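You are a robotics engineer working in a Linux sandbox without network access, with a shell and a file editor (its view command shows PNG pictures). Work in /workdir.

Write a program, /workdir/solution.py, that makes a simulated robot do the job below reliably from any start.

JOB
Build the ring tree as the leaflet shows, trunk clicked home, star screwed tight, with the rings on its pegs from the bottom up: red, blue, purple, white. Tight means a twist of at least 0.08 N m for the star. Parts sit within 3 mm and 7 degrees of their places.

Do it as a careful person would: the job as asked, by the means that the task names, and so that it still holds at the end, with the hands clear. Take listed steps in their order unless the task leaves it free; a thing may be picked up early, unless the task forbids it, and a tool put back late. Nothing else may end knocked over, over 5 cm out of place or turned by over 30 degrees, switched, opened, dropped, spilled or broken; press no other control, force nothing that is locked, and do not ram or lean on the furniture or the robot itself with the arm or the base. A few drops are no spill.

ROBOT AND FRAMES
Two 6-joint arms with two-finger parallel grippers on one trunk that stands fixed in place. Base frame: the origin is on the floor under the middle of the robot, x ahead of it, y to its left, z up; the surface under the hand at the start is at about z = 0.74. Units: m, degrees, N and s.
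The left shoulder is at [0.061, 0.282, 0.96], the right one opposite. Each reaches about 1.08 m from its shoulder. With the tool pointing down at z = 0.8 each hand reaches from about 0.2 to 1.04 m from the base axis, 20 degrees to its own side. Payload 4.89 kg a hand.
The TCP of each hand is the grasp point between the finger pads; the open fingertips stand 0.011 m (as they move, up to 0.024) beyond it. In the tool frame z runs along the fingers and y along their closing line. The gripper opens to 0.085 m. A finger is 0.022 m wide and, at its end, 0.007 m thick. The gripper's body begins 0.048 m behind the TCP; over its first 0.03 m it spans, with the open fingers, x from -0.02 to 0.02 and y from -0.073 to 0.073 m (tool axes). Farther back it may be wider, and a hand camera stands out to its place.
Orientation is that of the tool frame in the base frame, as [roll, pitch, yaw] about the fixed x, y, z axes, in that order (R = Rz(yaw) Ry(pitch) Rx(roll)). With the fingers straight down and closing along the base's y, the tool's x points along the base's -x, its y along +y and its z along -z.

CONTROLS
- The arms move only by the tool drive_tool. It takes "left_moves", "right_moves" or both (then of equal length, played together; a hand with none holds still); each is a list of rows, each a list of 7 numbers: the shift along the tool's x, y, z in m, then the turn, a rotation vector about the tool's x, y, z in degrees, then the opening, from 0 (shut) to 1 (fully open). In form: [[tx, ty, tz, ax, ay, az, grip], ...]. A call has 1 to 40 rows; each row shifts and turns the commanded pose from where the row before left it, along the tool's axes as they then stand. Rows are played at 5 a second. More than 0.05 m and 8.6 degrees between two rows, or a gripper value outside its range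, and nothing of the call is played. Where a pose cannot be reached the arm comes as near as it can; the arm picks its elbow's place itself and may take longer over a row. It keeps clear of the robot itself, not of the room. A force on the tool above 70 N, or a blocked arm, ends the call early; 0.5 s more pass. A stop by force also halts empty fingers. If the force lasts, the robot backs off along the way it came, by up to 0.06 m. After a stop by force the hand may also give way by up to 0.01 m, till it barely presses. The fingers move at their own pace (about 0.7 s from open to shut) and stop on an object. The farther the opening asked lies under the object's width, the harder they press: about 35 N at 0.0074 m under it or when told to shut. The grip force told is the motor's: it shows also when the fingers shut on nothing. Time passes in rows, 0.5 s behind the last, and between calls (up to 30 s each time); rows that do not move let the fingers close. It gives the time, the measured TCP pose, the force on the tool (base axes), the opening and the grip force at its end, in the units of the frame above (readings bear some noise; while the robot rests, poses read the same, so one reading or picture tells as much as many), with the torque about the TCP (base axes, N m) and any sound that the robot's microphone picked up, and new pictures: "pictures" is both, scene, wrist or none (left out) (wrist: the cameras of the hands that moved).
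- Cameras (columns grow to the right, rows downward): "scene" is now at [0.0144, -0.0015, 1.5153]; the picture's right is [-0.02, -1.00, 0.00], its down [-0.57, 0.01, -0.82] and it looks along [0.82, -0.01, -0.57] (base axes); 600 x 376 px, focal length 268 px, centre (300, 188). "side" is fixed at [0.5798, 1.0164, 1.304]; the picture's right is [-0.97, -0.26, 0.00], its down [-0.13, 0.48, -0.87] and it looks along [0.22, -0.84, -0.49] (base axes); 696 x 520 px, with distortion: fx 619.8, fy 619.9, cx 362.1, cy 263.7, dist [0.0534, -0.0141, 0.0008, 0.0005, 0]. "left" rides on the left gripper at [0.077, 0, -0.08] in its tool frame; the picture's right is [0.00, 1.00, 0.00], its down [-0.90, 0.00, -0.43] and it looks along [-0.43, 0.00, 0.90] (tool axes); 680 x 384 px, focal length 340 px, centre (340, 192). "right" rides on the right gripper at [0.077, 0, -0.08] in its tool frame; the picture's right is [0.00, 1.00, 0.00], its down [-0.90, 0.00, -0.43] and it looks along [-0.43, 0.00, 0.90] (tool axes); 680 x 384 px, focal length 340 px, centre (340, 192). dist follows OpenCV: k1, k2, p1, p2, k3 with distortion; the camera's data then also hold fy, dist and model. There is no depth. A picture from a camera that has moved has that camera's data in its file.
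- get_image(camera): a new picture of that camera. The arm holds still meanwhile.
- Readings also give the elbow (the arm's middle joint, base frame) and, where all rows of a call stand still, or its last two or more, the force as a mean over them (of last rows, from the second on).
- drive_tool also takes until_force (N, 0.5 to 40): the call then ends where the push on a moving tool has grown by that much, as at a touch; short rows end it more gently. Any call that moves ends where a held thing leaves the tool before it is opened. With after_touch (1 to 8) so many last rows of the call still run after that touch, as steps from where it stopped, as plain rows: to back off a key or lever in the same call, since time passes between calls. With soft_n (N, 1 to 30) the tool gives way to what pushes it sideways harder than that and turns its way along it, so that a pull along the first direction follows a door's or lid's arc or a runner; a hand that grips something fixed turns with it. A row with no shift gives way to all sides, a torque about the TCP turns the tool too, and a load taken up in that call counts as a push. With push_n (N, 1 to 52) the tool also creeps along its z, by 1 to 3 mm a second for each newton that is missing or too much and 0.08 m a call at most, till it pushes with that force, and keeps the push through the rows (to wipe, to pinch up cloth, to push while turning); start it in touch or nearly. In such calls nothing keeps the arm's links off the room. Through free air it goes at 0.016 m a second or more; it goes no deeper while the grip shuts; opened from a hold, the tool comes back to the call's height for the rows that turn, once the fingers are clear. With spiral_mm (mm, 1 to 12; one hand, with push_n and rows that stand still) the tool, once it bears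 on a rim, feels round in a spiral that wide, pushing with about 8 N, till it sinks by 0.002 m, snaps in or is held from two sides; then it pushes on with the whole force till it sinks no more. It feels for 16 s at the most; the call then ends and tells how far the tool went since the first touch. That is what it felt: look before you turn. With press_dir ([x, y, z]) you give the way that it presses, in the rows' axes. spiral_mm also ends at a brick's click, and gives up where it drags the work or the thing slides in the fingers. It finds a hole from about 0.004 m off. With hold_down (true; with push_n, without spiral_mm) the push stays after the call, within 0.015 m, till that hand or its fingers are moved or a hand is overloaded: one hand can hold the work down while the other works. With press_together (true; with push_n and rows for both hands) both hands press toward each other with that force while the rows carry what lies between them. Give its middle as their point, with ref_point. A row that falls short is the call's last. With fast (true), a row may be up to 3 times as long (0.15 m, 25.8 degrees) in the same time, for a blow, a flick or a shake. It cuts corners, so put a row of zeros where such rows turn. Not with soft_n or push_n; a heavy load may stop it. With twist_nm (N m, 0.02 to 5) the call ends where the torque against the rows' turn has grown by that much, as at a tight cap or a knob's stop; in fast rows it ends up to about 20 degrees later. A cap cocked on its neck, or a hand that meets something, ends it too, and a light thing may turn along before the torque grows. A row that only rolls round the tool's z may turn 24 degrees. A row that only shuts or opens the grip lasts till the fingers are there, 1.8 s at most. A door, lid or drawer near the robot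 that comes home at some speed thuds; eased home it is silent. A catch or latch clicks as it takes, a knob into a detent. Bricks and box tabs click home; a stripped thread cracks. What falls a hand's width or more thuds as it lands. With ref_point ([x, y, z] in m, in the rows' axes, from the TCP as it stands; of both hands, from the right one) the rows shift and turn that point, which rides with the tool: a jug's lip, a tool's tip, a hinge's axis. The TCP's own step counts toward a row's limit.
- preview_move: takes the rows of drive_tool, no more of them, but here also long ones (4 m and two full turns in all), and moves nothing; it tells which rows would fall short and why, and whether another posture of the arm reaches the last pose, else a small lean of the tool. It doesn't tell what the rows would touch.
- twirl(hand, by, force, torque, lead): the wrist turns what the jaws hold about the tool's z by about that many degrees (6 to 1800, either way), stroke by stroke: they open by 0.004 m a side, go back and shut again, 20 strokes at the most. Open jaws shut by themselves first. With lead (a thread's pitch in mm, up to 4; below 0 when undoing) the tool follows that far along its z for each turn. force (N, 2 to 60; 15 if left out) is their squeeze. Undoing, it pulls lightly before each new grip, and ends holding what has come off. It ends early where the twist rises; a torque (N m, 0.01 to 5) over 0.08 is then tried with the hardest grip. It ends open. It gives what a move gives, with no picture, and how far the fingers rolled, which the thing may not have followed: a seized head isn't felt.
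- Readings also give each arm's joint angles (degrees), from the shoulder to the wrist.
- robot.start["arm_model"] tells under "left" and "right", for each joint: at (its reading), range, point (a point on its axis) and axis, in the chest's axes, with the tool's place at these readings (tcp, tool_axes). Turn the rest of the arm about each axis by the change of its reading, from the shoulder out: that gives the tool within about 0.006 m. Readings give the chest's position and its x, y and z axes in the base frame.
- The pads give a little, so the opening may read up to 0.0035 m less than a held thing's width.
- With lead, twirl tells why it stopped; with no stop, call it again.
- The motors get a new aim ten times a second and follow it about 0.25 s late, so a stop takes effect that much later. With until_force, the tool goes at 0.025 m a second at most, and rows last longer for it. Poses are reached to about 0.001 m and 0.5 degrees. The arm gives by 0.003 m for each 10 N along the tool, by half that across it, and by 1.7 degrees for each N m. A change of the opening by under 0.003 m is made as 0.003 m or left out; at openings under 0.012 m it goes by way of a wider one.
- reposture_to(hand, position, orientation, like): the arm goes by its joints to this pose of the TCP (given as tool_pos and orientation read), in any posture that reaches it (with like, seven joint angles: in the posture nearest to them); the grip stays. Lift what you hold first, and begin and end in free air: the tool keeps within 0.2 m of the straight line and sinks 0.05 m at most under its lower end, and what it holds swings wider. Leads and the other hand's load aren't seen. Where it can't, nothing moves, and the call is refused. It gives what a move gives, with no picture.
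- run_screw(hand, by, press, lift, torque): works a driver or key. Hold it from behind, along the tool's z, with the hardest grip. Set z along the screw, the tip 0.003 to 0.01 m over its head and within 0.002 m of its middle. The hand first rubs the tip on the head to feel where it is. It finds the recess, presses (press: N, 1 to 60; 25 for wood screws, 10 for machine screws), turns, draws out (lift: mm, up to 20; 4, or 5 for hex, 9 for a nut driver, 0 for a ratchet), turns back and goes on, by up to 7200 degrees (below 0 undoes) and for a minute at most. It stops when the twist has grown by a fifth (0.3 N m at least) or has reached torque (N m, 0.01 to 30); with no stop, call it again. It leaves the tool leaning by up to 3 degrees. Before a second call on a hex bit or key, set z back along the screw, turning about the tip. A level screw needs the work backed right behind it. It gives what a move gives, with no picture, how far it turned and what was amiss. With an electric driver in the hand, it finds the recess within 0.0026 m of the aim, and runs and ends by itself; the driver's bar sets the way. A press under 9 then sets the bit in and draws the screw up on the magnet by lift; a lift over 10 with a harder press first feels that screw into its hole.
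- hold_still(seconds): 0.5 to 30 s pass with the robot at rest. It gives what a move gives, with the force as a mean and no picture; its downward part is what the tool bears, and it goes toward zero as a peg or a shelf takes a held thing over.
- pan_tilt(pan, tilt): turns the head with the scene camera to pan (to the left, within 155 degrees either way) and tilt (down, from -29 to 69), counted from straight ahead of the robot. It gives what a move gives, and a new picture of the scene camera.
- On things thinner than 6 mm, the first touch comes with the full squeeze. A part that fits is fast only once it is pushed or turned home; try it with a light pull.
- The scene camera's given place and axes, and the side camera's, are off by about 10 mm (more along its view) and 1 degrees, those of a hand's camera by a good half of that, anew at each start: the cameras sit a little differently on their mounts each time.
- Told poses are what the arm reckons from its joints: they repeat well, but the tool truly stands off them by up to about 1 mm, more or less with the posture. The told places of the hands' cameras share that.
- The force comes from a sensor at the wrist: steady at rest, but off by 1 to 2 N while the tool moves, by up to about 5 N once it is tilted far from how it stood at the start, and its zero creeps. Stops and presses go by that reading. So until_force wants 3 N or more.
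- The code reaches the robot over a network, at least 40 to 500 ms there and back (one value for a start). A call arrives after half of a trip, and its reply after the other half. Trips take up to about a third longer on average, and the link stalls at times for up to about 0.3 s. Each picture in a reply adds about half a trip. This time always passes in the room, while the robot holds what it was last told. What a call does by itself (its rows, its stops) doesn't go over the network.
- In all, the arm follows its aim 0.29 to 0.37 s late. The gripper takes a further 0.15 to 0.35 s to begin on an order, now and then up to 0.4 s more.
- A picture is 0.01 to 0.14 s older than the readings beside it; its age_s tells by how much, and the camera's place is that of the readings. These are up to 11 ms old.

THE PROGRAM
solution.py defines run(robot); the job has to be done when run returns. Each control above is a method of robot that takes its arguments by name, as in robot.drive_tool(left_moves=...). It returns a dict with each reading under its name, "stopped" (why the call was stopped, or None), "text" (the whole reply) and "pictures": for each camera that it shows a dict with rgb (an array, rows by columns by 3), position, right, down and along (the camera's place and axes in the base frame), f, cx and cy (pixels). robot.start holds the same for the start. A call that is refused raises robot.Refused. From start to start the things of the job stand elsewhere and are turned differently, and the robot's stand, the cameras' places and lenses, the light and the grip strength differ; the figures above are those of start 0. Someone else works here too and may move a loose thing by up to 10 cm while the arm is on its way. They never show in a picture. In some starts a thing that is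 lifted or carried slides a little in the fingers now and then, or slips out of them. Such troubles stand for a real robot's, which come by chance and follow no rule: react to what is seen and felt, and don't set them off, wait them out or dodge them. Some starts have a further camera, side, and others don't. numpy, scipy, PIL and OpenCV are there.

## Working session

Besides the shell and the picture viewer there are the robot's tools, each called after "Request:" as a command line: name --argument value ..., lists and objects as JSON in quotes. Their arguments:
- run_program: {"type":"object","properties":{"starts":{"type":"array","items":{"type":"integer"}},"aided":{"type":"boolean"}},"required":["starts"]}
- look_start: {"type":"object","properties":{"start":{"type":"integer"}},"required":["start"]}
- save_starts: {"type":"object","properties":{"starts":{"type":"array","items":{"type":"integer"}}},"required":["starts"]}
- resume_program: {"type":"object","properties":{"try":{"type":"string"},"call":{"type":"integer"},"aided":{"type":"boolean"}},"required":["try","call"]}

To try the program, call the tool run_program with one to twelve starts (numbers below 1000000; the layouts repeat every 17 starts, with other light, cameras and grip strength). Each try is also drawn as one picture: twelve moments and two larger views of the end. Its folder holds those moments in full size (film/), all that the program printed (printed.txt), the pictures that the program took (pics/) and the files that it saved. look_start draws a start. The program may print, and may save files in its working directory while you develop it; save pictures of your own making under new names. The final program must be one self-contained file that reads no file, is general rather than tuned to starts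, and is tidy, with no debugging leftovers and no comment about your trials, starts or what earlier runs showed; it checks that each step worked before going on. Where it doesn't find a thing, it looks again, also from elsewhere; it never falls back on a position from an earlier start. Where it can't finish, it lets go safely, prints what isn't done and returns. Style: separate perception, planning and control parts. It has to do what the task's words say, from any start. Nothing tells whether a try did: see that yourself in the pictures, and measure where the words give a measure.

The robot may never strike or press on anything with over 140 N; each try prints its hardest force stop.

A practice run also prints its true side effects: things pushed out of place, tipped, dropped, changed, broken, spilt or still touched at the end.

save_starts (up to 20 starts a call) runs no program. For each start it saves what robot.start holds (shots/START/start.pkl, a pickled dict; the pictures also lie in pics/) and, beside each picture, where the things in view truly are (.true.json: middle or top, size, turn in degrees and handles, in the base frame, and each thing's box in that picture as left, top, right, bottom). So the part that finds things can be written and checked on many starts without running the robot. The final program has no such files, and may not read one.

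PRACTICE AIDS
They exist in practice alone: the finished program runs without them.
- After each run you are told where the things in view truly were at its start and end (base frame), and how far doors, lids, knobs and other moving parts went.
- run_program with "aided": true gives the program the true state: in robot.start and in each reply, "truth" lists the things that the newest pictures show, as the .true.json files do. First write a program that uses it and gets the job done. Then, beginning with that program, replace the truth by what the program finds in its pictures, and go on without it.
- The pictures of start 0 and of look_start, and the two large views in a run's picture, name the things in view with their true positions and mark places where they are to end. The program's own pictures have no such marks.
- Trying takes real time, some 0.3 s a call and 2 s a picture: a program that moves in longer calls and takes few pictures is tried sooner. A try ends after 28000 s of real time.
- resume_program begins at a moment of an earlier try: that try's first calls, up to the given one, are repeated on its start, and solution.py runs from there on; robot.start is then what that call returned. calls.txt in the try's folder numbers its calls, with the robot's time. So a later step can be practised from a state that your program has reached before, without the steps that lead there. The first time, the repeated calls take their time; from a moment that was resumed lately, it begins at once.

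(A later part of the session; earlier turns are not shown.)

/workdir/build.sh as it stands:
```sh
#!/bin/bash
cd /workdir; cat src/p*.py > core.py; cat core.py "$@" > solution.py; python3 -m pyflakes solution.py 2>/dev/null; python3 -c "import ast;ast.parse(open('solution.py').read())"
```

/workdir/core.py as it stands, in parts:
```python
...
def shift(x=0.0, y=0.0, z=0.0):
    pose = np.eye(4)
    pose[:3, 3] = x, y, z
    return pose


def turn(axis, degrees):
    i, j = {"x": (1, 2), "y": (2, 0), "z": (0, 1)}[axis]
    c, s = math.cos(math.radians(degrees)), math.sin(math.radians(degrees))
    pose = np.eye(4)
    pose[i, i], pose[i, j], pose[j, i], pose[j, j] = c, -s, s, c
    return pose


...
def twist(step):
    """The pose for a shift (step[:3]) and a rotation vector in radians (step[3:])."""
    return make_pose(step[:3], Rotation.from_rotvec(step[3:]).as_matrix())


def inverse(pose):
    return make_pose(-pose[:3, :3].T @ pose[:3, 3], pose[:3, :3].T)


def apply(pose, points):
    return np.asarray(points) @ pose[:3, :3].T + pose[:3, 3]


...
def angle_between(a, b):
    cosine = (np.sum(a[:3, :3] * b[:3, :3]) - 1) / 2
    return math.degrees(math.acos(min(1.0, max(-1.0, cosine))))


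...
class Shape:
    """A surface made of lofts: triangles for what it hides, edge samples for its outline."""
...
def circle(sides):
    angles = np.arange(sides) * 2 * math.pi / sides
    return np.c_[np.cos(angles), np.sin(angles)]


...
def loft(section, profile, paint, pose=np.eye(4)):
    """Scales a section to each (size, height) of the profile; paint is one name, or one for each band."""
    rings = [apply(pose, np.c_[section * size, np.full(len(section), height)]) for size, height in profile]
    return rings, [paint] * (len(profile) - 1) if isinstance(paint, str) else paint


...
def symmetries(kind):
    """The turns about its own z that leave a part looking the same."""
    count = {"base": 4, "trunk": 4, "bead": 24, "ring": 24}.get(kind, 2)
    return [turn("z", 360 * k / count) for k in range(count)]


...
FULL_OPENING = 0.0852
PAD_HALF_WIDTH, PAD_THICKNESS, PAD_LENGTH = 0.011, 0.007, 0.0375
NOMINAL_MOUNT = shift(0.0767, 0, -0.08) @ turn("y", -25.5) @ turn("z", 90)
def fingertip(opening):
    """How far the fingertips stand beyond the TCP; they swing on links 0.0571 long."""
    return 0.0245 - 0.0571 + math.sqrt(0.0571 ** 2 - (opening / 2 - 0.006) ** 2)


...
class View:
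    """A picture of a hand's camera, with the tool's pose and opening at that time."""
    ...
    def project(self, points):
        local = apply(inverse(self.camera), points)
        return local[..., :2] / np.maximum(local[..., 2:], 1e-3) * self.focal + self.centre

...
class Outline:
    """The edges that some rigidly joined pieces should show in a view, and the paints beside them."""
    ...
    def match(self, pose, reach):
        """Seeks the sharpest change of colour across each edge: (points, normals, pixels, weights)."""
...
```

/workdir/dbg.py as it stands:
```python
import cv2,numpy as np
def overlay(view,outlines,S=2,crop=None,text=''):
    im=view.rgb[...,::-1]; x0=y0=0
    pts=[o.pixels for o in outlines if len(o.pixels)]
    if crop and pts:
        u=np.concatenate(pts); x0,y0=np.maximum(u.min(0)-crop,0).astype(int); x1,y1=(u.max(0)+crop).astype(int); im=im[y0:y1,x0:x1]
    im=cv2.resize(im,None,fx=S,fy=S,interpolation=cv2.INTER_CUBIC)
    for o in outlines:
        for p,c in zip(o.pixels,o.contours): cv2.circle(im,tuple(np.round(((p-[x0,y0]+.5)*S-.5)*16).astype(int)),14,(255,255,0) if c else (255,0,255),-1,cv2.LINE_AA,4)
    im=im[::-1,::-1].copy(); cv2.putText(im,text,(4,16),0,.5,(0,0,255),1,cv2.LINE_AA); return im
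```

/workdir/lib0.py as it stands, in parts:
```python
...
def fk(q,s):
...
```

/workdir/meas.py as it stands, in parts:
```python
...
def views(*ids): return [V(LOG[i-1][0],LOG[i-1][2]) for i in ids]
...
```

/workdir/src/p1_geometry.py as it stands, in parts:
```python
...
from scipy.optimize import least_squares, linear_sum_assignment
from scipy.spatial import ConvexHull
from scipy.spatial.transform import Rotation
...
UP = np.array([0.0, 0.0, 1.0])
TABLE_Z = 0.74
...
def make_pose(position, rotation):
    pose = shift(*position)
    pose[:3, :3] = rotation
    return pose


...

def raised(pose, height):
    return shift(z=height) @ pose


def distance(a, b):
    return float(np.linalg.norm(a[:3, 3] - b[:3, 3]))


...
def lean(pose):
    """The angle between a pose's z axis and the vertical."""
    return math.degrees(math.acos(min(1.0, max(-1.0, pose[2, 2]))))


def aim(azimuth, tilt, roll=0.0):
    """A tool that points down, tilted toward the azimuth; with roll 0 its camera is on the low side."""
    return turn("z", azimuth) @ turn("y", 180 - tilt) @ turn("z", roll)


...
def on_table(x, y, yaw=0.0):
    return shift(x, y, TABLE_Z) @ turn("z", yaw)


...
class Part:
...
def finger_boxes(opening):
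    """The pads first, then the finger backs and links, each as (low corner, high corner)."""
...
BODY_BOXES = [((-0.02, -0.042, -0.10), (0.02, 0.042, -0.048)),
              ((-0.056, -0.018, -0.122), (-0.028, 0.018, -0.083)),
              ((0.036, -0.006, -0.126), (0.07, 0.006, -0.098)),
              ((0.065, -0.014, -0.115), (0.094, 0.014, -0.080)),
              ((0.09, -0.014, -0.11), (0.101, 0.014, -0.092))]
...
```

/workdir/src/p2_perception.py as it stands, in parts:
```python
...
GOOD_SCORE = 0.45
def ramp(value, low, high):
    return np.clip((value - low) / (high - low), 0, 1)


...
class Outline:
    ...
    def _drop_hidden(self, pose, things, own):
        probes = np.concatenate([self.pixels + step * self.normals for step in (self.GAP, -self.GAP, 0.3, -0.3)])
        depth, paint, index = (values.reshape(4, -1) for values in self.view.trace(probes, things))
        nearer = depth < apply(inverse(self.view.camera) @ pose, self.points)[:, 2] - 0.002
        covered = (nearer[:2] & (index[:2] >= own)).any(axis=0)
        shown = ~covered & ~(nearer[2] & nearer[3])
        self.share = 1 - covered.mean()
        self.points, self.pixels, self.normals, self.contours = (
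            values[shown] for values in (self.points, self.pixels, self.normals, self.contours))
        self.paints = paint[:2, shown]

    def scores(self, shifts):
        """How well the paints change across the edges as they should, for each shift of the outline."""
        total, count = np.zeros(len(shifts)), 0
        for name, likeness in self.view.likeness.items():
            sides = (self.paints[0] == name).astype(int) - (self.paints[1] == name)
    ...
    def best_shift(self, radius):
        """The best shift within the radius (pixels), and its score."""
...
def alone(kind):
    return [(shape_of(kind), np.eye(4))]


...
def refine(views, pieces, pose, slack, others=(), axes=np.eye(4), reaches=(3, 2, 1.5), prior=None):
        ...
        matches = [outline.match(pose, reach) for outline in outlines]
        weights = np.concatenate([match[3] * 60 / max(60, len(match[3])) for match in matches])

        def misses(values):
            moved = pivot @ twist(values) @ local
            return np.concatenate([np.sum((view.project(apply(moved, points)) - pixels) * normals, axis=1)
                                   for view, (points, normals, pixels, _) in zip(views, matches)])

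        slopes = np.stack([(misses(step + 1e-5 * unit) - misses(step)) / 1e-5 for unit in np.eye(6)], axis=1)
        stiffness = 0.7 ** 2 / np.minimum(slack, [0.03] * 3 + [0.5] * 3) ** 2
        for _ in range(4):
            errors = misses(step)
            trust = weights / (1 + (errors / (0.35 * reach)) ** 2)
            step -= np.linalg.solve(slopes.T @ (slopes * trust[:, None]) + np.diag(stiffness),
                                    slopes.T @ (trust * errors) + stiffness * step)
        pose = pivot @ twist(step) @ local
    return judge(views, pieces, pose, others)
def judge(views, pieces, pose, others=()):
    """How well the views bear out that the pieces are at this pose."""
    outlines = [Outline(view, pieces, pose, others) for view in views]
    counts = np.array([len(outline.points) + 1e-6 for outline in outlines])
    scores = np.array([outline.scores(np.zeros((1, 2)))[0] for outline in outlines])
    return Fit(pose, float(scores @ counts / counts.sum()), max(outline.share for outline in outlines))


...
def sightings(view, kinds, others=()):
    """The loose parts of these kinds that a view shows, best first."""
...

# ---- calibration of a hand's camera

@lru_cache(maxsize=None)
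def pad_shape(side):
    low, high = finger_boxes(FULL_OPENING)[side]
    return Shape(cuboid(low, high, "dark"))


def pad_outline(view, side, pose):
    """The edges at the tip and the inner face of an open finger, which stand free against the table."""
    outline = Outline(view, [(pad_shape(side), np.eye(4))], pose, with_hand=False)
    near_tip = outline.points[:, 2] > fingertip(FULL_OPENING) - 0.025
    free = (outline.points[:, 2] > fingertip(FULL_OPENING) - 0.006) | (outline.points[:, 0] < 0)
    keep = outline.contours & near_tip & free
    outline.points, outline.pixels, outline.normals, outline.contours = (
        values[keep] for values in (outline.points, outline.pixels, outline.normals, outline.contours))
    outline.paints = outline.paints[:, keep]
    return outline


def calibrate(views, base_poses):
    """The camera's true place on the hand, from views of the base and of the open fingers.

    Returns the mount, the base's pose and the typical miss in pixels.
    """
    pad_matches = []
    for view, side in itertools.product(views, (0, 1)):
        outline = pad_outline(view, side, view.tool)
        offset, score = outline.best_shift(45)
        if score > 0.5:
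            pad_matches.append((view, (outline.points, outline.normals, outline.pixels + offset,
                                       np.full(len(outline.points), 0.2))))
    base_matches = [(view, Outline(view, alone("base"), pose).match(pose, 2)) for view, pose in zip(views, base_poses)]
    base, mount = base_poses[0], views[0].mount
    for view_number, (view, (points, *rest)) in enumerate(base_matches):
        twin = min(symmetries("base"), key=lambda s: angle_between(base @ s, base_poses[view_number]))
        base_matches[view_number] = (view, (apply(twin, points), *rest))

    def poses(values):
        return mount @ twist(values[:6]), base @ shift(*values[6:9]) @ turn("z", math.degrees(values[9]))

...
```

View /workdir/v/a.png

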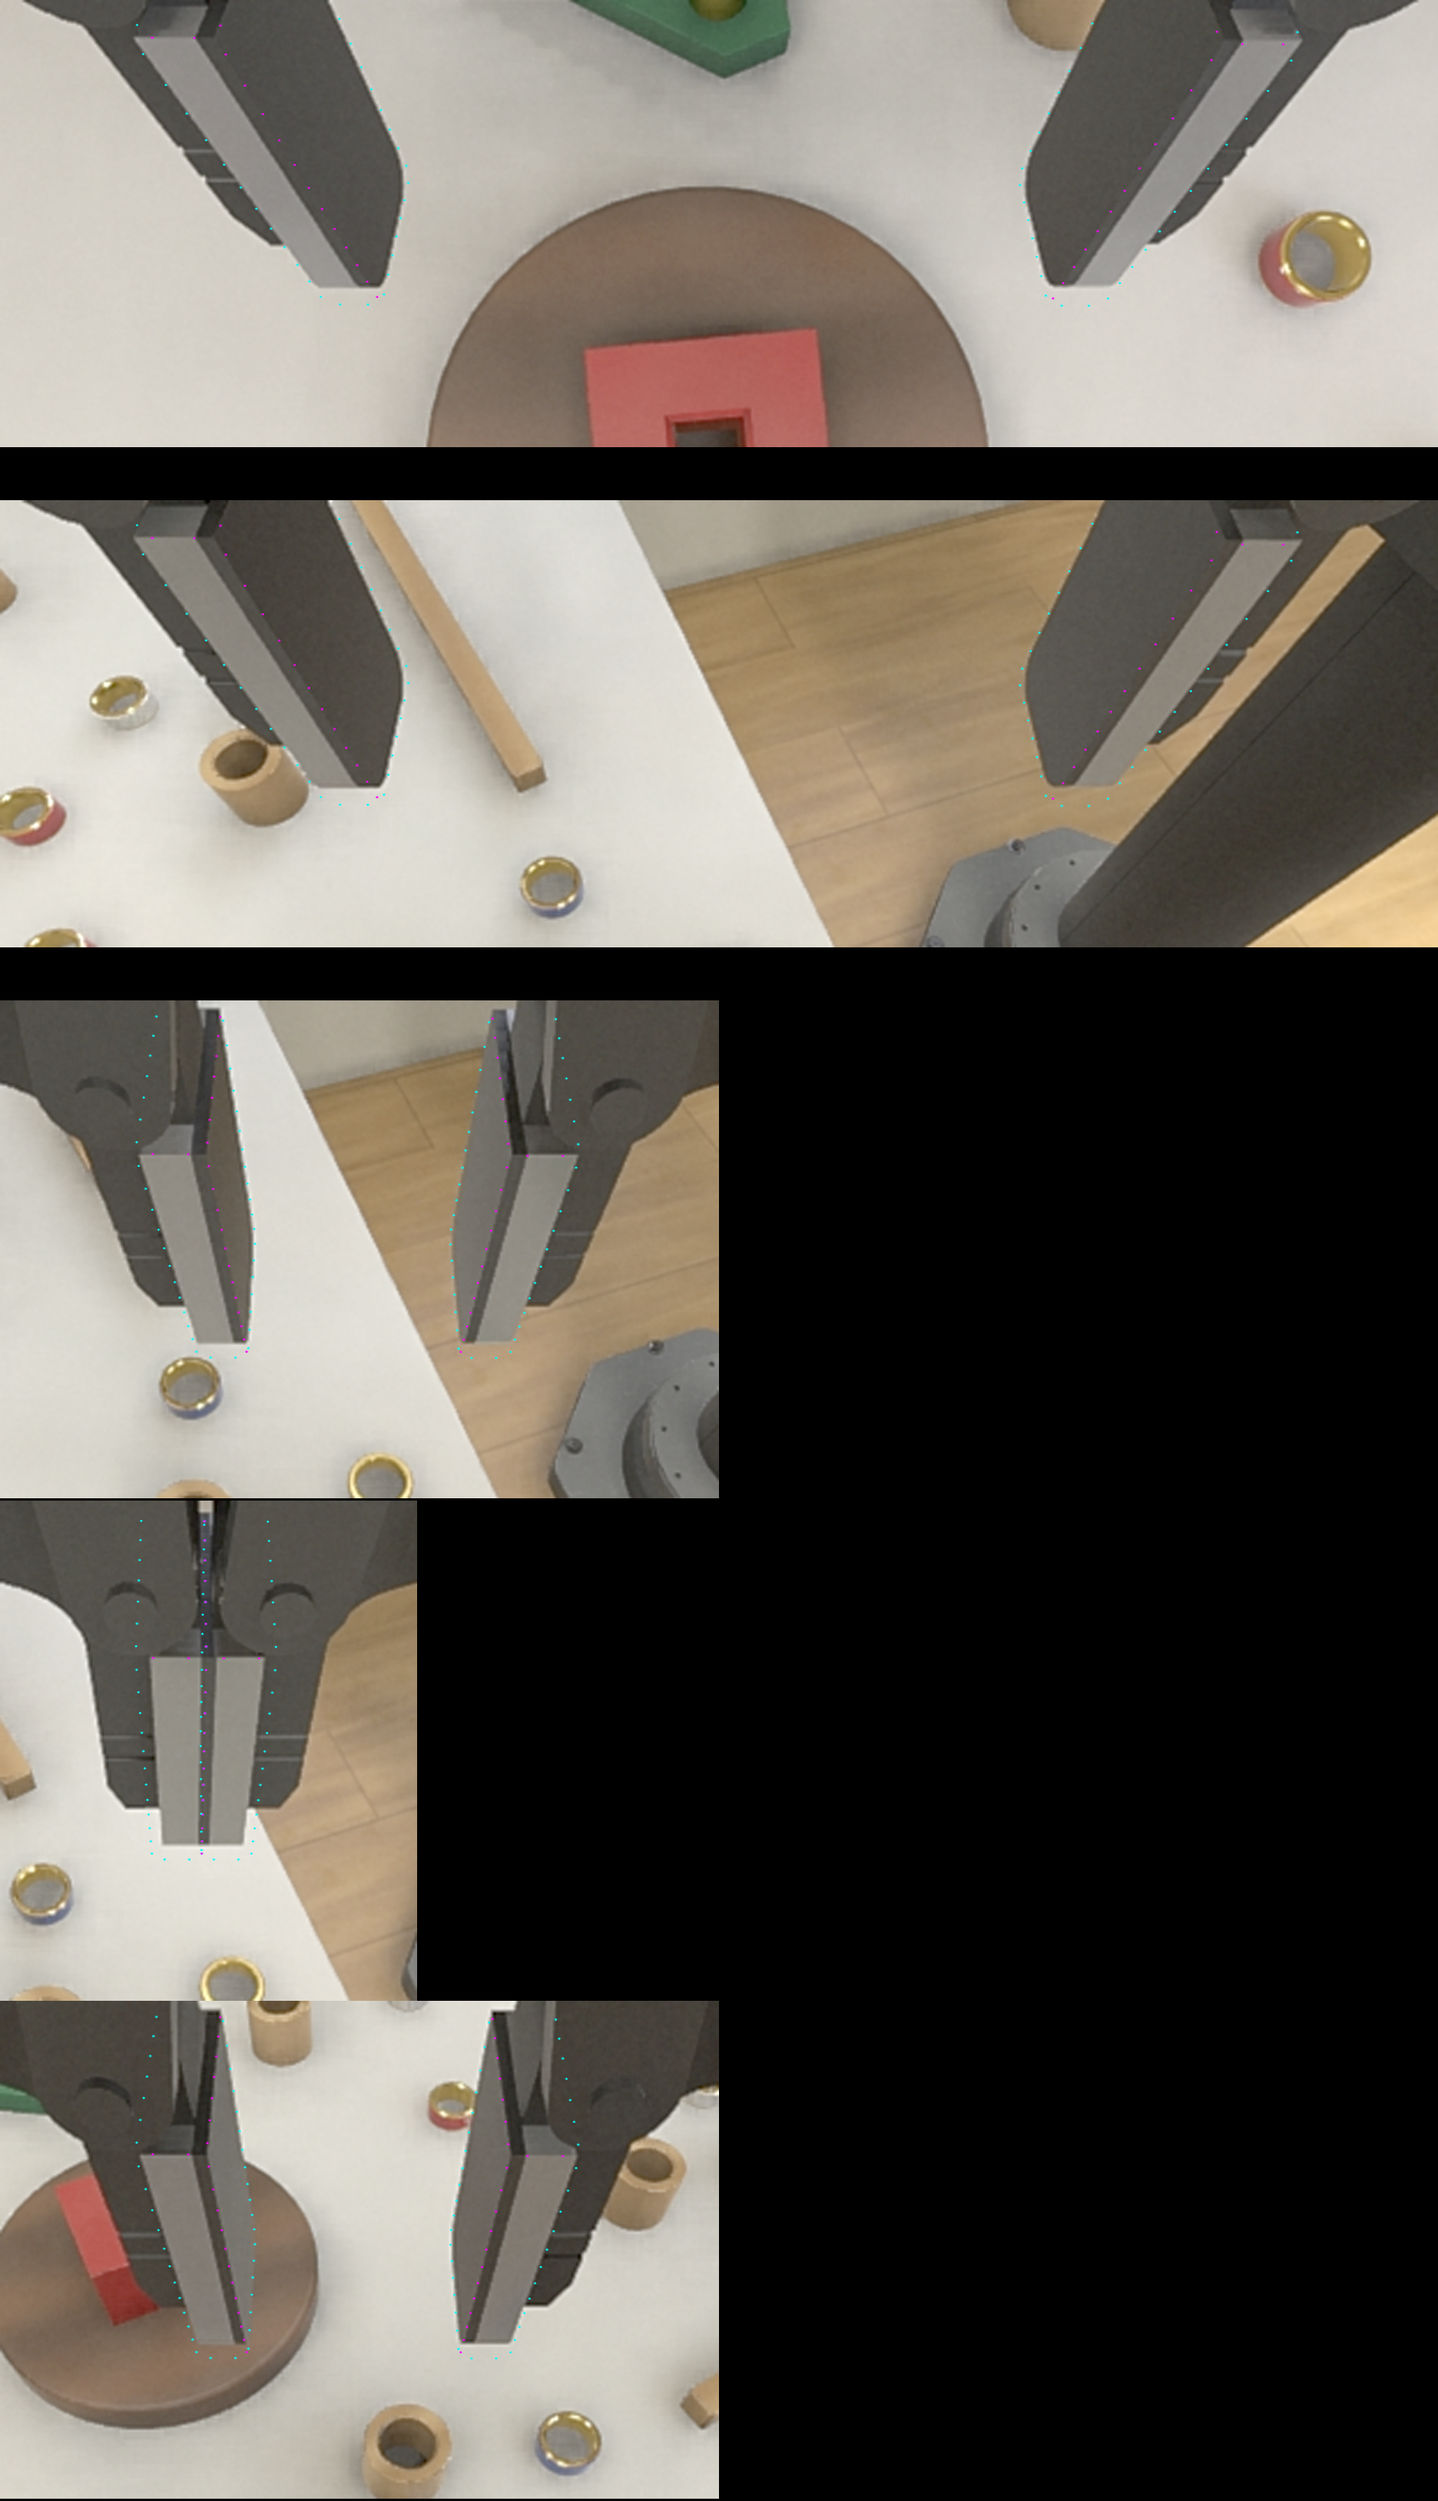

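```bash
cd /workdir; cat > t3.py <<'E'
import pickle,time
from core import *
from dbg import *; from montage import montage
np.set_printoptions(precision=4,suppress=True,linewidth=160)
LOG=pickle.load(open('geo0.pkl','rb'))
def V(i,m=NOMINAL_MOUNT): s,t,r=LOG[i-1]; return View(r['pictures'][s],r[s+'_width'],m)
mL,mR=pickle.load(open('mounts0.pkl','rb'))
M=NOMINAL_MOUNT@twist(mL)
def pad(side,r,inner,tip,hw=.011):
    arc=circle(24)[:7]*r+(hw-r,tip-r)
    sec=np.vstack([arc,arc[::-1]*(-1,1),[(-hw,tip-.03),(hw,tip-.03)]])
    lo,hi=sorted((side*inner,side*(inner+.006)))
    return Shape(loft(sec,[(0,lo),(1,lo),(1,hi),(0,hi)],'dark',turn('x',90)))
vs=[V(i,M) for i in (1,2,6,11)]
def res(r,inner,tip,show=False):
    E=[]
    for v in vs:
        for s in (1,-1):
            o=Outline(v,[(pad(s,r,inner,tip),np.eye(4))],v.tool,with_hand=False)
            k=o.contours&((np.abs(o.points[:,1])<inner+1e-4)|(o.points[:,2]>tip-.003))&(o.points[:,2]>tip-.022)
            for a in ('points','pixels','normals','contours'): setattr(o,a,getattr(o,a)[k])
            P,n,q,w=o.match(v.tool,4); e=((v.project(apply(v.tool,P))-q)*n).sum(1); E+=list(e)
            if show and v is vs[2]: print(np.c_[P*1000,n,e].round(2))
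    return np.array(E)
best=[]
for r in (.003,.004,.005):
  for inner in (.0426,.0429,.0432):
    for dt in (-.001,-.0005,0,.0005):
        e=res(r,inner,fingertip(FULL_OPENING)+dt); best.append((np.mean(np.minimum(np.abs(e),2)),r,inner,dt))
for b in sorted(best)[:6]: print(b)
b=min(best); res(b[1],b[2],fingertip(FULL_OPENING)+b[3],True); print(fingertip(FULL_OPENING))
E
python3 t3.py
```

```text
(np.float64(0.34233699627587777), 0.005, 0.0426, -0.0005)
(np.float64(0.4248061853997149), 0.004, 0.0426, -0.0005)
(np.float64(0.5212453611800039), 0.005, 0.0429, 0)
(np.float64(0.5347740508157238), 0.005, 0.0426, 0)
(np.float64(0.567256405723479), 0.003, 0.0426, -0.0005)
(np.float64(0.6533838232325451), 0.004, 0.0426, -0.001)
[[ 10.33 -44.1    8.23   0.    -1.     0.1 ]
 [ 10.33 -47.1    8.23   0.    -1.     0.05]
 [  9.93 -42.6    8.75  -0.01   1.    -0.1 ]
 [  9.02 -42.6    9.66  -0.56   0.83  -0.17]
 [  7.9  -42.6   10.31  -0.84   0.54  -0.05]
 [  6.65 -42.6   10.64  -0.95   0.32  -0.14]
 [  4.5  -42.6   10.73  -0.97   0.23  -0.05]
 [  1.5  -42.6   10.73  -0.97   0.23  -0.03]
 [ -1.5  -42.6   10.73  -0.97   0.23   0.03]
 [ -4.5  -42.6   10.73  -0.97   0.23   0.11]
 [ -6.65 -42.6   10.64  -0.99   0.15   0.12]
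 [ -7.9  -42.6   10.31  -1.     0.02   0.18]
 [ -9.02 -42.6    9.66  -1.    -0.08  -0.04]
 [ -9.93 -42.6    8.75  -0.98  -0.17   0.15]
 [-10.58 -42.6    7.62  -0.96  -0.27   0.06]
 [-10.91 -42.6    6.37  -0.93  -0.38   0.18]
 [-11.   -42.6    4.17  -0.9   -0.44  -0.05]
 [-11.   -42.6    1.04  -0.9   -0.44  -0.13]
 [-11.   -42.6   -2.08  -0.9   -0.44   0.1 ]
 [-11.   -42.6   -5.21  -0.9   -0.44   0.  ]
 [-11.   -42.6   -8.33  -0.9   -0.44   0.02]]
[[ 10.33  47.1    8.23   0.    -1.    -1.07]
 [ 10.33  44.1    8.23   0.    -1.    -0.98]
 [  9.93  42.6    8.75  -0.01  -1.    -1.01]
 [  9.02  42.6    9.66  -0.58  -0.81  -1.14]
 [  7.9   42.6   10.31  -0.86  -0.52  -0.85]
 [  6.65  42.6   10.64  -0.95  -0.3   -0.67]
 [  4.5   42.6   10.73  -0.98  -0.22  -0.54]
 [  1.5   42.6   10.73  -0.98  -0.22  -0.47]
 [ -1.5   42.6   10.73  -0.98  -0.22  -0.53]
 [ -4.5   42.6   10.73  -0.98  -0.22  -0.32]
 [ -6.65  42.6   10.64  -0.99  -0.14  -0.16]
 [ -7.9   42.6   10.31  -1.    -0.02  -0.04]
 [ -9.02  42.6    9.66  -1.     0.07   0.07]
 [ -9.93  42.6    8.75  -0.99   0.16   0.15]
 [-10.58  42.6    7.62  -0.97   0.25   0.29]
 [-10.91  42.6    6.37  -0.93   0.36   0.47]
 [-11.    42.6    4.17  -0.91   0.41   0.54]
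 [-11.    42.6    1.04  -0.91   0.41   0.57]
 [-11.    42.6   -2.08  -0.91   0.41   0.61]
 [-11.    42.6   -5.21  -0.91   0.41   0.72]
 [-11.    42.6   -8.33  -0.91   0.41   0.71]]
0.011227502780788226
```

```bash
cd /workdir; python3 - <<'E'
s=open('src/p2_perception.py').read()
i=s.index('# ---- calibration of a hand')
s=s[:i]+'''# ---- calibration of a hand's camera

@lru_cache(maxsize=None)
def pad_shape(side):
    """The end of an open finger, with its rounded corners."""
    tip, corner = fingertip(FULL_OPENING) - 0.0003, 0.005
    arc = circle(24)[:7] * corner + (PAD_HALF_WIDTH - corner, tip - corner)
    section = np.vstack([arc, arc[::-1] * (-1, 1), [(-PAD_HALF_WIDTH, tip - 0.03), (PAD_HALF_WIDTH, tip - 0.03)]])
    low, high = sorted((side * FULL_OPENING / 2, side * (FULL_OPENING / 2 + 0.006)))
    return Shape(loft(section, [(0, low), (1, low), (1, high), (0, high)], "dark", turn("x", 90)))


def pad_outline(view, side):
    """The edges at the tip and round the inner face of an open finger, which stand free in the picture."""
    outline = Outline(view, [(pad_shape(side), np.eye(4))], view.tool, with_hand=False)
    behind_tip = fingertip(FULL_OPENING) - outline.points[:, 2]
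    inner_face = np.abs(outline.points[:, 1]) < FULL_OPENING / 2 + 1e-4
    outline.keep(outline.contours & (behind_tip < 0.022) & (inner_face | (behind_tip < 0.004)))
    return outline


def fit_mount(views, pad_matches, base_matches=(), base=np.eye(4), scale=1.0):
    """Sets the views' mount, and finds the base's pose, so that all matched edges agree."""
    start = views[0].mount

    def misses(values):
        errors = [np.r_[values[:3] / 0.02, values[3:6] / 0.01, values[6:] / 0.1] * 0.3]
        for matches, on_hand in ((base_matches, False), (pad_matches, True)):
            for view, (points, normals, pixels, weights) in matches:
                view.mount = start @ twist(values[:6])
                pose = view.tool if on_hand else base @ shift(*values[6:9]) @ turn("z", math.degrees(values[9]))
                errors.append(np.sum((view.project(apply(pose, points)) - pixels) * normals, axis=1) * np.sqrt(weights))
        return np.concatenate(errors)

    best = least_squares(misses, np.zeros(10), loss="cauchy", f_scale=scale, x_scale="jac", max_nfev=25).x
    for view in views:
        view.mount = start @ twist(best[:6])
    return base @ shift(*best[6:9]) @ turn("z", math.degrees(best[9]))


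def match_pads(views, reach):
    return [(view, pad_outline(view, side).match(view.tool, reach)) for view in views for side in (1, -1)]


def calibrate_on_fingers(views):
    """Roughly places the camera on the hand, from where the open fingers show."""
    matches = []
    for view, side in itertools.product(views, (1, -1)):
        outline = pad_outline(view, side)
        offset, score = outline.best_shift(50)
        if score > GOOD_SCORE:
            matches.append((view, (outline.points, outline.normals, outline.pixels + offset, score)))
    fit_mount(views, matches, scale=3.0)
    for reach in (4, 2):
        fit_mount(views, match_pads(views, reach), scale=reach / 3)
    return views[0].mount


def calibrate_on_base(views, base_poses):
    """Places the camera on the hand from views of the base, given its pose in each; also returns the base's fit."""
    base, matches = base_poses[0], []
    for view, pose in zip(views, base_poses):
        pose = min((pose @ twin for twin in symmetries("base")), key=lambda other: angle_between(base, other))
        matches.append((view, Outline(view, alone("base"), pose).match(pose, 3)))
    for reach in (4, 2, 1.5):
        base = fit_mount(views, match_pads(views, reach), matches, base, reach / 3)
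        matches = [(view, Outline(view, alone("base"), base).match(base, reach)) for view in views]
    return views[0].mount, judge(views, alone("base"), base)
'''
s=s.replace('''        self.share = 1 - covered.mean()
        self.points, self.pixels, self.normals, self.contours = (
            values[shown] for values in (self.points, self.pixels, self.normals, self.contours))
        self.paints = paint[:2, shown]
''','''        self.share = 1 - covered.mean()
        self.paints = paint[:2]
        self.keep(shown)

    def keep(self, chosen):
        self.points, self.pixels, self.normals, self.contours = (
            values[chosen] for values in (self.points, self.pixels, self.normals, self.contours))
        self.paints = self.paints[:, chosen]
''')
open('src/p2_perception.py','w').write(s)
E
./build.sh; cat > t1.py <<'E'
import pickle,time
from core import *
from dbg import *; from montage import montage
np.set_printoptions(precision=4,suppress=True,linewidth=160)
LOG=pickle.load(open('geo0.pkl','rb'))
def V(i,m=NOMINAL_MOUNT): s,t,r=LOG[i-1]; return View(r['pictures'][s],r[s+'_width'],m)
mL,mR=pickle.load(open('mounts0.pkl','rb'))
def show(m): d=inverse(NOMINAL_MOUNT)@m; return np.r_[d[:3,3]*1000,Rotation.from_matrix(d[:3,:3]).as_rotvec(degrees=True)].round(2)
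for ids in ([1],[1,2,4,6,8],[1,3,7,9],[1,2,3,4,5,6,7,8,9]):
    vs=[V(i) for i in ids]; t=time.time()
    print('fingers',show(calibrate_on_fingers(vs)),time.time()-t)
    fs=[sightings(v,['base']) for v in vs]; print([[round(p.score,2) for p in f] for f in fs],time.time()-t)
    vs=[v for v,f in zip(vs,fs) if f]
    m,b=calibrate_on_base(vs,[f[0].pose for f in fs if f]); print(show(m),b.pose[:3,3],b.score,time.time()-t)
print(show(NOMINAL_MOUNT@twist(mL)))
for k in range(17):
    st=pickle.load(open(f'shots/{k}/start.pkl','rb'))
    for s in ('left','right'):
        v=View(st['pictures'][s],st[s+'_width'],NOMINAL_MOUNT); m=calibrate_on_fingers([v])
        print(k,s,show(m),[round(pad_outline(v,d).scores(np.zeros((1,2)))[0],2) for d in (1,-1)],v.focal,v.centre)
E
python3 t1.py
```

```text
fingers [ 1.84  1.95 11.16 -0.35 -0.78  0.27] 0.11008715629577637
[[np.float64(0.86)]] 0.253190279006958
[ 1.81  2.05 11.12 -0.29 -0.77  0.26] [0.7804 0.1783 0.7396] 0.8591497891191123 0.30046844482421875
fingers [ 1.88  2.08 11.12 -0.27 -0.8   0.27] 0.30493593215942383
[[np.float64(0.86)], [np.float64(0.83)], [np.float64(0.87)], [np.float64(0.69)], [np.float64(0.81)]] 0.8423788547515869
[ 1.95  1.99 11.1  -0.32 -0.84  0.26] [0.7804 0.1783 0.7398] 0.8118551614952948 1.0907824039459229
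fingers [ 1.96  2.05 11.16 -0.3  -0.83  0.28] 0.19204974174499512
[[np.float64(0.86)], [np.float64(0.62)], [np.float64(0.79)], [np.float64(0.87)]] 0.6473822593688965
[ 1.8   1.95 11.14 -0.34 -0.78  0.22] [0.7804 0.1784 0.7399] 0.7901888973869827 1.0623080730438232
fingers [ 1.91  2.12 11.11 -0.25 -0.81  0.27] 0.5153520107269287
[[np.float64(0.86)], [np.float64(0.83)], [np.float64(0.62)], [np.float64(0.87)], [np.float64(0.59)], [np.float64(0.69)], [np.float64(0.79)], [np.float64(0.81)], [np.float64(0.87)]] 1.5418965816497803
[ 1.87  1.98 11.11 -0.32 -0.81  0.23] [0.7803 0.1784 0.7399] 0.7719927848980525 2.1899821758270264
[ 1.55  1.83 11.02 -0.37 -0.71  0.02]
0 left [ 1.79  2.7  10.94  0.1  -0.76  0.26] [np.float64(0.94), np.float64(1.0)] 339.6 [339.5 191.5]
0 right [-1.93  0.91 -0.82 -0.1  -0.71 -0.01] [np.float64(0.96), np.float64(0.96)] 339.6 [339.5 191.5]
1 left [ 4.53 -0.9   0.68 -0.58 -0.05 -0.21] [np.float64(0.98), np.float64(0.96)] 339.6 [339.5 191.5]
1 right [-5.52  3.18 10.44  0.88 -0.18 -0.93] [np.float64(0.98), np.float64(0.96)] 339.6 [339.5 191.5]
2 left [-2.71  2.56 -1.49 -0.64  0.28  0.5 ] [np.float64(0.99), np.float64(1.0)] 339.6 [339.5 191.5]
2 right [-1.31 -3.16 -5.41  0.27  0.03 -2.11] [np.float64(0.45), np.float64(0.91)] 339.6 [339.5 191.5]
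3 left [ 1.08  0.81 12.06 -0.13 -0.52 -0.12] [np.float64(0.94), np.float64(0.96)] 339.6 [339.5 191.5]
3 right [-2.77 -1.28 -5.4  -0.41 -0.14  0.02] [np.float64(0.95), np.float64(0.93)] 339.6 [339.5 191.5]
4 left [ 3.5  -0.45 -3.93 -0.12  0.09 -0.19] [np.float64(0.99), np.float64(0.95)] 339.6 [339.5 191.5]
4 right [-0.94 -2.89  4.71  0.31  0.3   0.1 ] [np.float64(0.95), np.float64(0.77)] 339.6 [339.5 191.5]
5 left [-1.11 -2.48 -6.71 -0.23  0.62  0.01] [np.float64(0.96), np.float64(1.0)] 339.6 [339.5 191.5]
5 right [-0.19 -4.58 -8.01  0.11  0.38 -0.05] [np.float64(0.97), np.float64(0.98)] 339.6 [339.5 191.5]
6 left [-1.07  4.27 -2.41  0.13  0.01 -0.51] [np.float64(1.0), np.float64(0.95)] 339.6 [339.5 191.5]
6 right [-1.75  0.82 -4.86  0.32  0.14 -0.07] [np.float64(0.96), np.float64(0.83)] 339.6 [339.5 191.5]
7 left [ 2.51  1.63 -2.88  0.37 -0.05  0.43] [np.float64(0.95), np.float64(0.9)] 339.6 [339.5 191.5]
7 right [ 2.86 -7.01 -5.47  0.34  0.5  -0.29] [np.float64(0.92), np.float64(0.64)] 339.6 [339.5 191.5]
8 left [2.52 0.33 4.88 0.08 0.02 0.26] [np.float64(0.98), np.float64(0.98)] 339.6 [339.5 191.5]
8 right [ 1.3   3.11 -8.26 -0.49 -0.18 -0.01] [np.float64(0.96), np.float64(0.95)] 339.6 [339.5 191.5]
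9 left [-3.99 -2.17 -7.97 -0.63 -0.02  0.58] [np.float64(0.96), np.float64(1.0)] 339.6 [339.5 191.5]
9 right [ 3.75 -5.86 -5.13 -0.85  0.08  0.3 ] [np.float64(0.77), np.float64(0.96)] 339.6 [339.5 191.5]
10 left [-2.63 -0.73 -1.66 -0.79 -0.59  0.07] [np.float64(0.59), np.float64(0.98)] 339.6 [339.5 191.5]
10 right [ 0.63  2.17 11.57 -0.43  0.28 -0.29] [np.float64(0.94), np.float64(0.87)] 339.6 [339.5 191.5]
11 left [  1.87  -2.58 -12.01  -1.38   0.5    0.03] [np.float64(1.0), np.float64(0.96)] 339.6 [339.5 191.5]
11 right [-9.59  5.42 -6.66 -0.02  4.33 -8.01] [np.float64(0.27), np.float64(0.66)] 339.6 [339.5 191.5]
12 left [-2.53 -0.15 -5.31 -0.12 -0.4  -0.24] [np.float64(0.81), np.float64(0.98)] 339.6 [339.5 191.5]
12 right [-3.04  0.24 -4.51  0.38 -0.02 -0.35] [np.float64(1.0), np.float64(0.95)] 339.6 [339.5 191.5]
13 left [ 0.65 -0.84 -2.95 -0.52  0.05  0.54] [np.float64(0.99), np.float64(0.97)] 339.6 [339.5 191.5]
13 right [ 2.3  -0.36 10.22  0.64  0.05  0.13] [np.float64(0.92), np.float64(0.92)] 339.6 [339.5 191.5]
14 left [4.99 1.17 3.09 0.21 0.21 0.42] [np.float64(0.97), np.float64(0.91)] 339.6 [339.5 191.5]
14 right [ 0.58 -2.72  4.66  0.05  0.73 -4.55] [np.float64(0.37), np.float64(0.82)] 339.6 [339.5 191.5]
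15 left [ 0.64  3.46 -1.05 -0.63  0.26 -0.04] [np.float64(0.99), np.float64(0.98)] 339.6 [339.5 191.5]
15 right [ 3.84 -4.64 -7.88  0.47 -1.22 -0.2 ] [np.float64(0.45), np.float64(0.91)] 339.6 [339.5 191.5]
16 left [-3.55  1.03 -0.93  0.09 -0.07 -0.23] [np.float64(0.96), np.float64(0.9)] 339.6 [339.5 191.5]
16 right [ 4.1  -0.03 -5.25  0.01  0.01 -0.01] [np.float64(0.76), np.float64(0.96)] 339.6 [339.5 191.5]
```

```bash
cd /workdir; cat > src/p3_planning.py <<'E'


# ======================================================================================
# 3. Planning
# ======================================================================================

# ---- the arms

SIDES = {"left": 1, "right": -1}
UPPER_ARM, FOREARM, WRIST_OFFSET, WRIST_DROP, HAND_LENGTH = 0.425, 0.392, 0.134, 0.1, 0.242
JOINTS_LOW = np.array([-100, -60, 16, -55, 22, -168])
JOINTS_HIGH = np.array([100, 100, 155, 262, 158, 168])
LINK_RADII = np.array([0.06, 0.06, 0.048, 0.045, 0.045, 0.042])


def arm_origin(side):
    return np.array([0.06, 0.42 * SIDES[side], 0.96])


def arm_at(side, joints):
    """The tool's pose for these joint angles, and the two ends of each link."""
    sign = SIDES[side]
    swing, shoulder, elbow, pitch, yaw, roll = np.radians(joints)
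    ahead = np.array([math.cos(swing), -sign * math.sin(swing), 0])
    inward = sign * np.array([ahead[1], -ahead[0], 0])
    slope = shoulder + elbow - pitch
    drop = math.cos(slope) * ahead - math.sin(slope) * UP
    fingers = (-math.sin(slope) * ahead - math.cos(slope) * UP) * math.sin(yaw) + inward * math.cos(yaw)
    x_axis = -drop * math.cos(roll) + sign * np.cross(fingers, drop) * math.sin(roll)
    origin = arm_origin(side)
    at_elbow = origin + UPPER_ARM * (math.sin(shoulder) * ahead + math.cos(shoulder) * UP)
    wrist_1 = at_elbow + FOREARM * (math.sin(shoulder + elbow) * ahead + math.cos(shoulder + elbow) * UP)
    wrist_2 = wrist_1 + WRIST_OFFSET * inward
    wrist_3 = wrist_2 + WRIST_DROP * drop
    links = [(origin + 0.138 * inward, at_elbow + 0.138 * inward), (at_elbow + 0.16 * inward, at_elbow - 0.02 * inward),
             (at_elbow, wrist_1), (wrist_1 - 0.03 * inward, wrist_2), (wrist_2 - 0.03 * drop, wrist_3),
             (wrist_3 - 0.03 * fingers, wrist_3 + 0.11 * fingers)]
    tool = make_pose(wrist_3 + HAND_LENGTH * fingers, np.c_[x_axis, np.cross(fingers, x_axis), fingers])
    return tool, np.array(links)


def joints_for(side, tool, leeway=0.0):
    """The joint angles that bring the tool there, or None. Leeway lets them come nearer to their limits."""
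    sign, fingers = SIDES[side], tool[:3, 2]
    reach = tool[:3, 3] - HAND_LENGTH * fingers - arm_origin(side)
    heading = math.atan2(reach[1], reach[0]) + sign * math.asin(min(1.0, WRIST_OFFSET / math.hypot(*reach[:2])))
    ahead = np.array([math.cos(heading), math.sin(heading), 0])
    slope = math.atan2(-fingers @ ahead, -fingers[2])
    drop = math.cos(slope) * ahead - math.sin(slope) * UP
    out, up = (reach - WRIST_DROP * drop) @ ahead, reach[2] - WRIST_DROP * drop[2]
    cosine = (out ** 2 + up ** 2 - UPPER_ARM ** 2 - FOREARM ** 2) / (2 * UPPER_ARM * FOREARM)
    if abs(cosine) > 1:
        return None
    elbow = math.acos(cosine)
    shoulder = math.atan2(out, up) - math.atan2(FOREARM * math.sin(elbow), UPPER_ARM + FOREARM * cosine)
    yaw = math.acos(min(1.0, max(-1.0, sign * (fingers[0] * ahead[1] - fingers[1] * ahead[0]))))
    roll = math.atan2(-sign * tool[:3, 1] @ drop, -tool[:3, 0] @ drop)
    joints = np.degrees([-sign * heading, shoulder, elbow, shoulder + elbow - slope, yaw, roll])
    return joints if np.all((joints > JOINTS_LOW - leeway) & (joints < JOINTS_HIGH + leeway)) else None


def strain(joints):
    """A cost for postures near a stretched elbow, a straight wrist or the end of the roll."""
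    return float(ramp(joints[2], 40, 16) + ramp(abs(joints[4] - 90), 40, 68) + ramp(abs(joints[5]), 130, 168)
                 + abs(joints[5]) / 600)


def between(start, end, share):
    """A pose on the straight line from start to end."""
    swing = Rotation.from_matrix(start[:3, :3].T @ end[:3, :3]).as_rotvec()
    return make_pose(start[:3, 3] + share * (end[:3, 3] - start[:3, 3]),
                     start[:3, :3] @ Rotation.from_rotvec(share * swing).as_matrix())


# ---- clearance

TIGHT, ROOMY, AMPLE = 0.003, 0.012, 0.03
LEEWAY = 6.0
ROOM_Y = (-0.56, 0.85)


@lru_cache(maxsize=None)
def hand_boxes(opening):
    """Middles, half sizes and corners of the boxes that make up the hand."""
    boxes = np.array(finger_boxes(opening) + BODY_BOXES)
    corners = np.concatenate([list(itertools.product(*box.T)) for box in boxes])
    return boxes.mean(axis=1), (boxes[:, 1] - boxes[:, 0]) / 2, corners


def gap_to_hand(points, opening, first_box=0):
    """The least distance from points in the tool frame to the hand."""
    middles, halves, corners = hand_boxes(round(opening, 3))
    points = points[np.all((points > corners.min(axis=0) - AMPLE) & (points < corners.max(axis=0) + AMPLE), axis=1)]
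    outside = np.maximum(np.abs(points[:, None] - middles[first_box:]) - halves[first_box:], 0)
    return math.sqrt(np.einsum("ijk,ijk->ij", outside, outside).min(initial=AMPLE ** 2))


def gap_to_links(points, radii, links, link_radii):
    along = links[:, 1] - links[:, 0]
    offsets = points[:, None] - links[:, 0]
    shares = np.clip(np.einsum("ijk,jk->ij", offsets, along) / np.sum(along ** 2, axis=1), 0, 1)
    gaps = np.linalg.norm(offsets - shares[..., None] * along, axis=2) - link_radii - np.reshape(radii, (-1, 1))
    return gaps.min(initial=AMPLE)


class Space:
    """The room that one arm has, among the parts, the table, the leaflet and the other arm."""

    def __init__(self, side, parts, back, other_joints=None, floor=TABLE_Z):
        self.side, self.back, self.floor = side, back, floor
        self.points = np.concatenate([part.skin for part in parts] + [np.zeros((1, 3))])
        self.index = cKDTree(self.points)
        self.coarse = self.points[np.unique(np.round(self.points / 0.012), axis=0, return_index=True)[1]]
        self.other, self.other_radii = np.zeros((0, 3)), np.zeros(0)
        if other_joints is not None:
            links, radii = self._with_hand(*arm_at(other_side(side), other_joints))
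            shares = np.linspace(0, 1, 9)[:, None, None]
            self.other = (links[:, 0] + shares * (links[:, 1] - links[:, 0])).reshape(-1, 3)
            self.other_radii = np.tile(radii, len(shares)) + 0.015

    @staticmethod
    def _with_hand(tool, links):
        hand = apply(tool, [(0.02, 0, -0.09), (0, 0, -0.05)])
        return np.concatenate([links, hand[None]]), np.r_[LINK_RADII, 0.085]

    def _gap_to_room(self, points, radii=0.0):
        """The gap to the walls and to the leaflet, which leans back behind the parts."""
        leaflet = self.back + 0.2 * (points[:, 2] - TABLE_Z) - points[:, 0]
        return np.min(np.minimum(leaflet, np.minimum(points[:, 1] - ROOM_Y[0], ROOM_Y[1] - points[:, 1])) - radii)

    def gap(self, joints, opening, load=None):
        """The least gap round the arm, the hand and its load (points in the tool frame), up to AMPLE."""
        tool, links = arm_at(self.side, joints)
        corners = apply(tool, hand_boxes(round(opening, 3))[2])
        ends, radii = links[2:].reshape(-1, 3), np.repeat(LINK_RADII[2:], 2)
        near = self.points[self.index.query_ball_point(apply(tool, (0.02, 0, -0.05)), 0.16)]
        gaps = [gap_to_hand(apply(inverse(tool), near), opening),
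                gap_to_links(self.coarse, 0.008, links[2:], LINK_RADII[2:]),
                gap_to_links(self.other, self.other_radii, *self._with_hand(tool, links)),
                self._gap_to_room(corners), self._gap_to_room(ends, radii),
                np.min(ends[:, 2] - radii) - self.floor - 0.01,
                corners[16:, 2].min() - self.floor,
                (corners[:16, 2].min() - self.floor) * (AMPLE / 0.001 if load is None else 1.0)]
        if load is not None:
            points = apply(tool, load)
            gaps += [self.index.query(points, distance_upper_bound=AMPLE)[0].min() - 0.002,
                     points[:, 2].min() - self.floor, self._gap_to_room(points),
                     np.min(np.linalg.norm(points[::8, None] - self.other, axis=2) - self.other_radii, initial=AMPLE),
                     gap_to_links(points, 0.0, links[:5], LINK_RADII[:5])]
        return float(min(gaps))

    def gap_at(self, tool, opening, load=None, leeway=0.0):
        joints = joints_for(self.side, tool, leeway)
        return -1.0 if joints is None else self.gap(joints, opening, load)

    def gap_along(self, start, end, opening, leeway=0.0):
        """The least gap on a straight line; negative where the arm can't follow it."""
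        least, previous = AMPLE, None
        for share in np.linspace(0, 1, 2 + int(distance(start, end) / 0.012)):
            joints = joints_for(self.side, between(start, end, share), leeway)
            if joints is None or (previous is not None and np.abs(joints - previous).max() > 30):
                return -1.0
            least, previous = min(least, self.gap(joints, opening)), joints
            if least < TIGHT:
                break
        return least

    def way_out(self, tool, opening, leeway=0.0, length=0.07):
        """A free pose in a straight line up or back from the tool's, and the gap on the way; or None."""
        for direction in (UP, UP - tool[:3, 2], -tool[:3, 2]):
            end = shift(*(length * direction / np.linalg.norm(direction))) @ tool
            if self.gap_at(end, opening, leeway=leeway) >= ROOMY:
                gap = self.gap_along(tool, end, opening, leeway)
                if gap >= TIGHT:
                    return end, gap
        return None

    # ---- routes through free air

    def _travel(self, a, b):
        """About how far the fastest point of the hand goes between two postures."""
        return float(np.linalg.norm(np.radians(a - b) * (0.8, 0.8, 0.5, 0.3, 0.3, 0.15)))

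    def _passable(self, a, b, opening, load, needed):
        count = 2 + int(self._travel(a, b) / 0.015)
        shares = sorted(np.arange(1, count) / count, key=lambda share: abs(share - 0.5))
        return all(self.gap(a + share * (b - a), opening, load) >= needed for share in shares[::3] + shares)

    def _waypoints(self, start, goal, tries):
        """Postures to route by: over and short of both ends, then scattered ones between them."""
        ends = [arm_at(self.side, joints)[0] for joints in (start, goal)]
        ends.append(arm_at(self.side, (start + goal) / 2)[0])
        inward = [unit((arm_origin(self.side) - tool[:3, 3]) * (1, 1, 0)) for tool in ends]
        moves = [(0.05, 0), (0.12, 0.02), (0.2, 0.05), (0.3, 0.08), (0.03, 0.1), (0.15, 0.18), (0.3, 0.22)]
        poses = [shift(*(up * UP + back * toward)) @ tool for tool, toward in zip(ends, inward) for up, back in moves]
        nodes = [joints for joints in (joints_for(self.side, pose) for pose in poses) if joints is not None]
        scatter = np.random.default_rng(tries)
        for _ in range(tries):
            joints = start + scatter.random(6) * (goal - start) + scatter.normal((0, -15, 0, 0, 0, 0), 18)
            nodes.append(np.clip(joints, JOINTS_LOW, JOINTS_HIGH))
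        return nodes

    def route(self, start, goal, opening, load=None):
        """The postures to pass, in straight lines of the joints, from start to goal; or None."""
        needed = min(0.02, 0.8 * self.gap(start, opening, load), 0.8 * self.gap(goal, opening, load))
        for tries in (0, 60):
            nodes = [start, goal] + [joints for joints in self._waypoints(start, goal, tries)
                                     if self.gap(joints, opening, load) >= 0.02]
            queue, came_from = [(0.0, 0.0, 0, 0)], {}
            while queue and 1 not in came_from:
                _, cost, node, parent = heapq.heappop(queue)
                if node in came_from or not self._passable(nodes[parent], nodes[node], opening, load, needed):
                    continue
                came_from[node] = parent
                for following in set(range(len(nodes))) - set(came_from):
                    further = cost + self._travel(nodes[node], nodes[following]) + 0.05
                    heapq.heappush(queue, (further + self._travel(nodes[following], goal), further, following, node))
            if 1 in came_from:
                path = [1]
                while path[-1] != 0:
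                    path.append(came_from[path[-1]])
                return [nodes[node] for node in reversed(path)]
        return None


def other_side(side):
    return "right" if side == "left" else "left"


def viewpoints(space, mount, target, reach, slants, azimuths):
    """Tool poses from which the camera sees the target from that far, slanted from the vertical; easiest first."""
    options = []
    for slant, azimuth, roll in itertools.product(slants, azimuths, (0, 180)):
        camera = shift(*target) @ aim(azimuth, slant, roll) @ turn("z", 90) @ shift(z=-reach)
        tool = camera @ inverse(mount)
        joints = joints_for(space.side, tool)
        if joints is not None and space.gap(joints, FULL_OPENING) >= AMPLE - 1e-6:
            options.append((strain(joints) + abs(180 - lean(tool)) / 90 + 0.1 * slants.index(slant), tool))
    return [tool for _, tool in sorted(options, key=lambda option: option[0])]
E
python3 - <<'E'
s=open('/workdir/src/p1_geometry.py').read()
s=s.replace("from scipy.spatial import ConvexHull","from scipy.spatial import ConvexHull, cKDTree")
s=s.replace('''def raised(pose, height):''','''def unit(vector):
    return vector / np.linalg.norm(vector)


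def raised(pose, height):''')
open('/workdir/src/p1_geometry.py','w').write(s)
s=open('/workdir/src/p2_perception.py').read()
s=s.replace("1e-5 * unit) - misses(step)) / 1e-5 for unit in np.eye(6)","1e-5 * axis) - misses(step)) / 1e-5 for axis in np.eye(6)")
open('/workdir/src/p2_perception.py','w').write(s)
E
./build.sh; cat > t4.py <<'E'
from core import *
import lib0,time
rng=np.random.default_rng(0)
for side in SIDES:
    worst=0
    for k in range(200):
        q=rng.uniform([-40,-20,30,40,30,-160],[40,60,140,200,150,160])
        p,R=lib0.fk(q,SIDES[side]); T,L=arm_at(side,q); j=joints_for(side,T)
        worst=max(worst,np.abs(T[:3,3]-p).max(),np.abs(T[:3,:3]-R).max(),0 if j is None else np.abs(j-q).max()*(abs(q[1]+q[2]-q[3])<180))
    print(side,worst)
parts=[Part('base',on_table(.78,.18)),Part('trunk',on_table(.78,.18)@shift(z=.018))]
sp=Space('left',parts,1.05,np.array([11.4,8.3,92.3,100.7,90,11.4]))
a=joints_for('left',shift(.7,.35,.8)@aim(0,0)); b=joints_for('left',shift(.75,0.03,.8)@aim(0,20))
t=time.time(); [sp.gap(a,.05) for _ in range(200)]; print((time.time()-t)/200, sp.gap(a,.05), sp.gap(b,.05))
t=time.time(); print(np.round(sp.route(a,b,.05)),time.time()-t)
print(np.round(viewpoints(sp,NOMINAL_MOUNT,(.78,.18,.77),.3,[25],[0])[0],2))
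E
python3 t4.py
```

```text
left 1.4566126083082054e-13
right 21.066983193789042
0.00031339406967163087 0.03 0.03
[[ -6.  35.  98. 133.  90.  -6.]
 [  6.  28. 108. 146.  93.   6.]
 [ 22.  48.  82. 149.  97.  21.]] 0.06799459457397461
[[-1.   -0.   -0.01  0.73]
 [-0.    1.   -0.    0.18]
 [ 0.01  0.   -1.    0.96]
 [ 0.    0.    0.    1.  ]]
```

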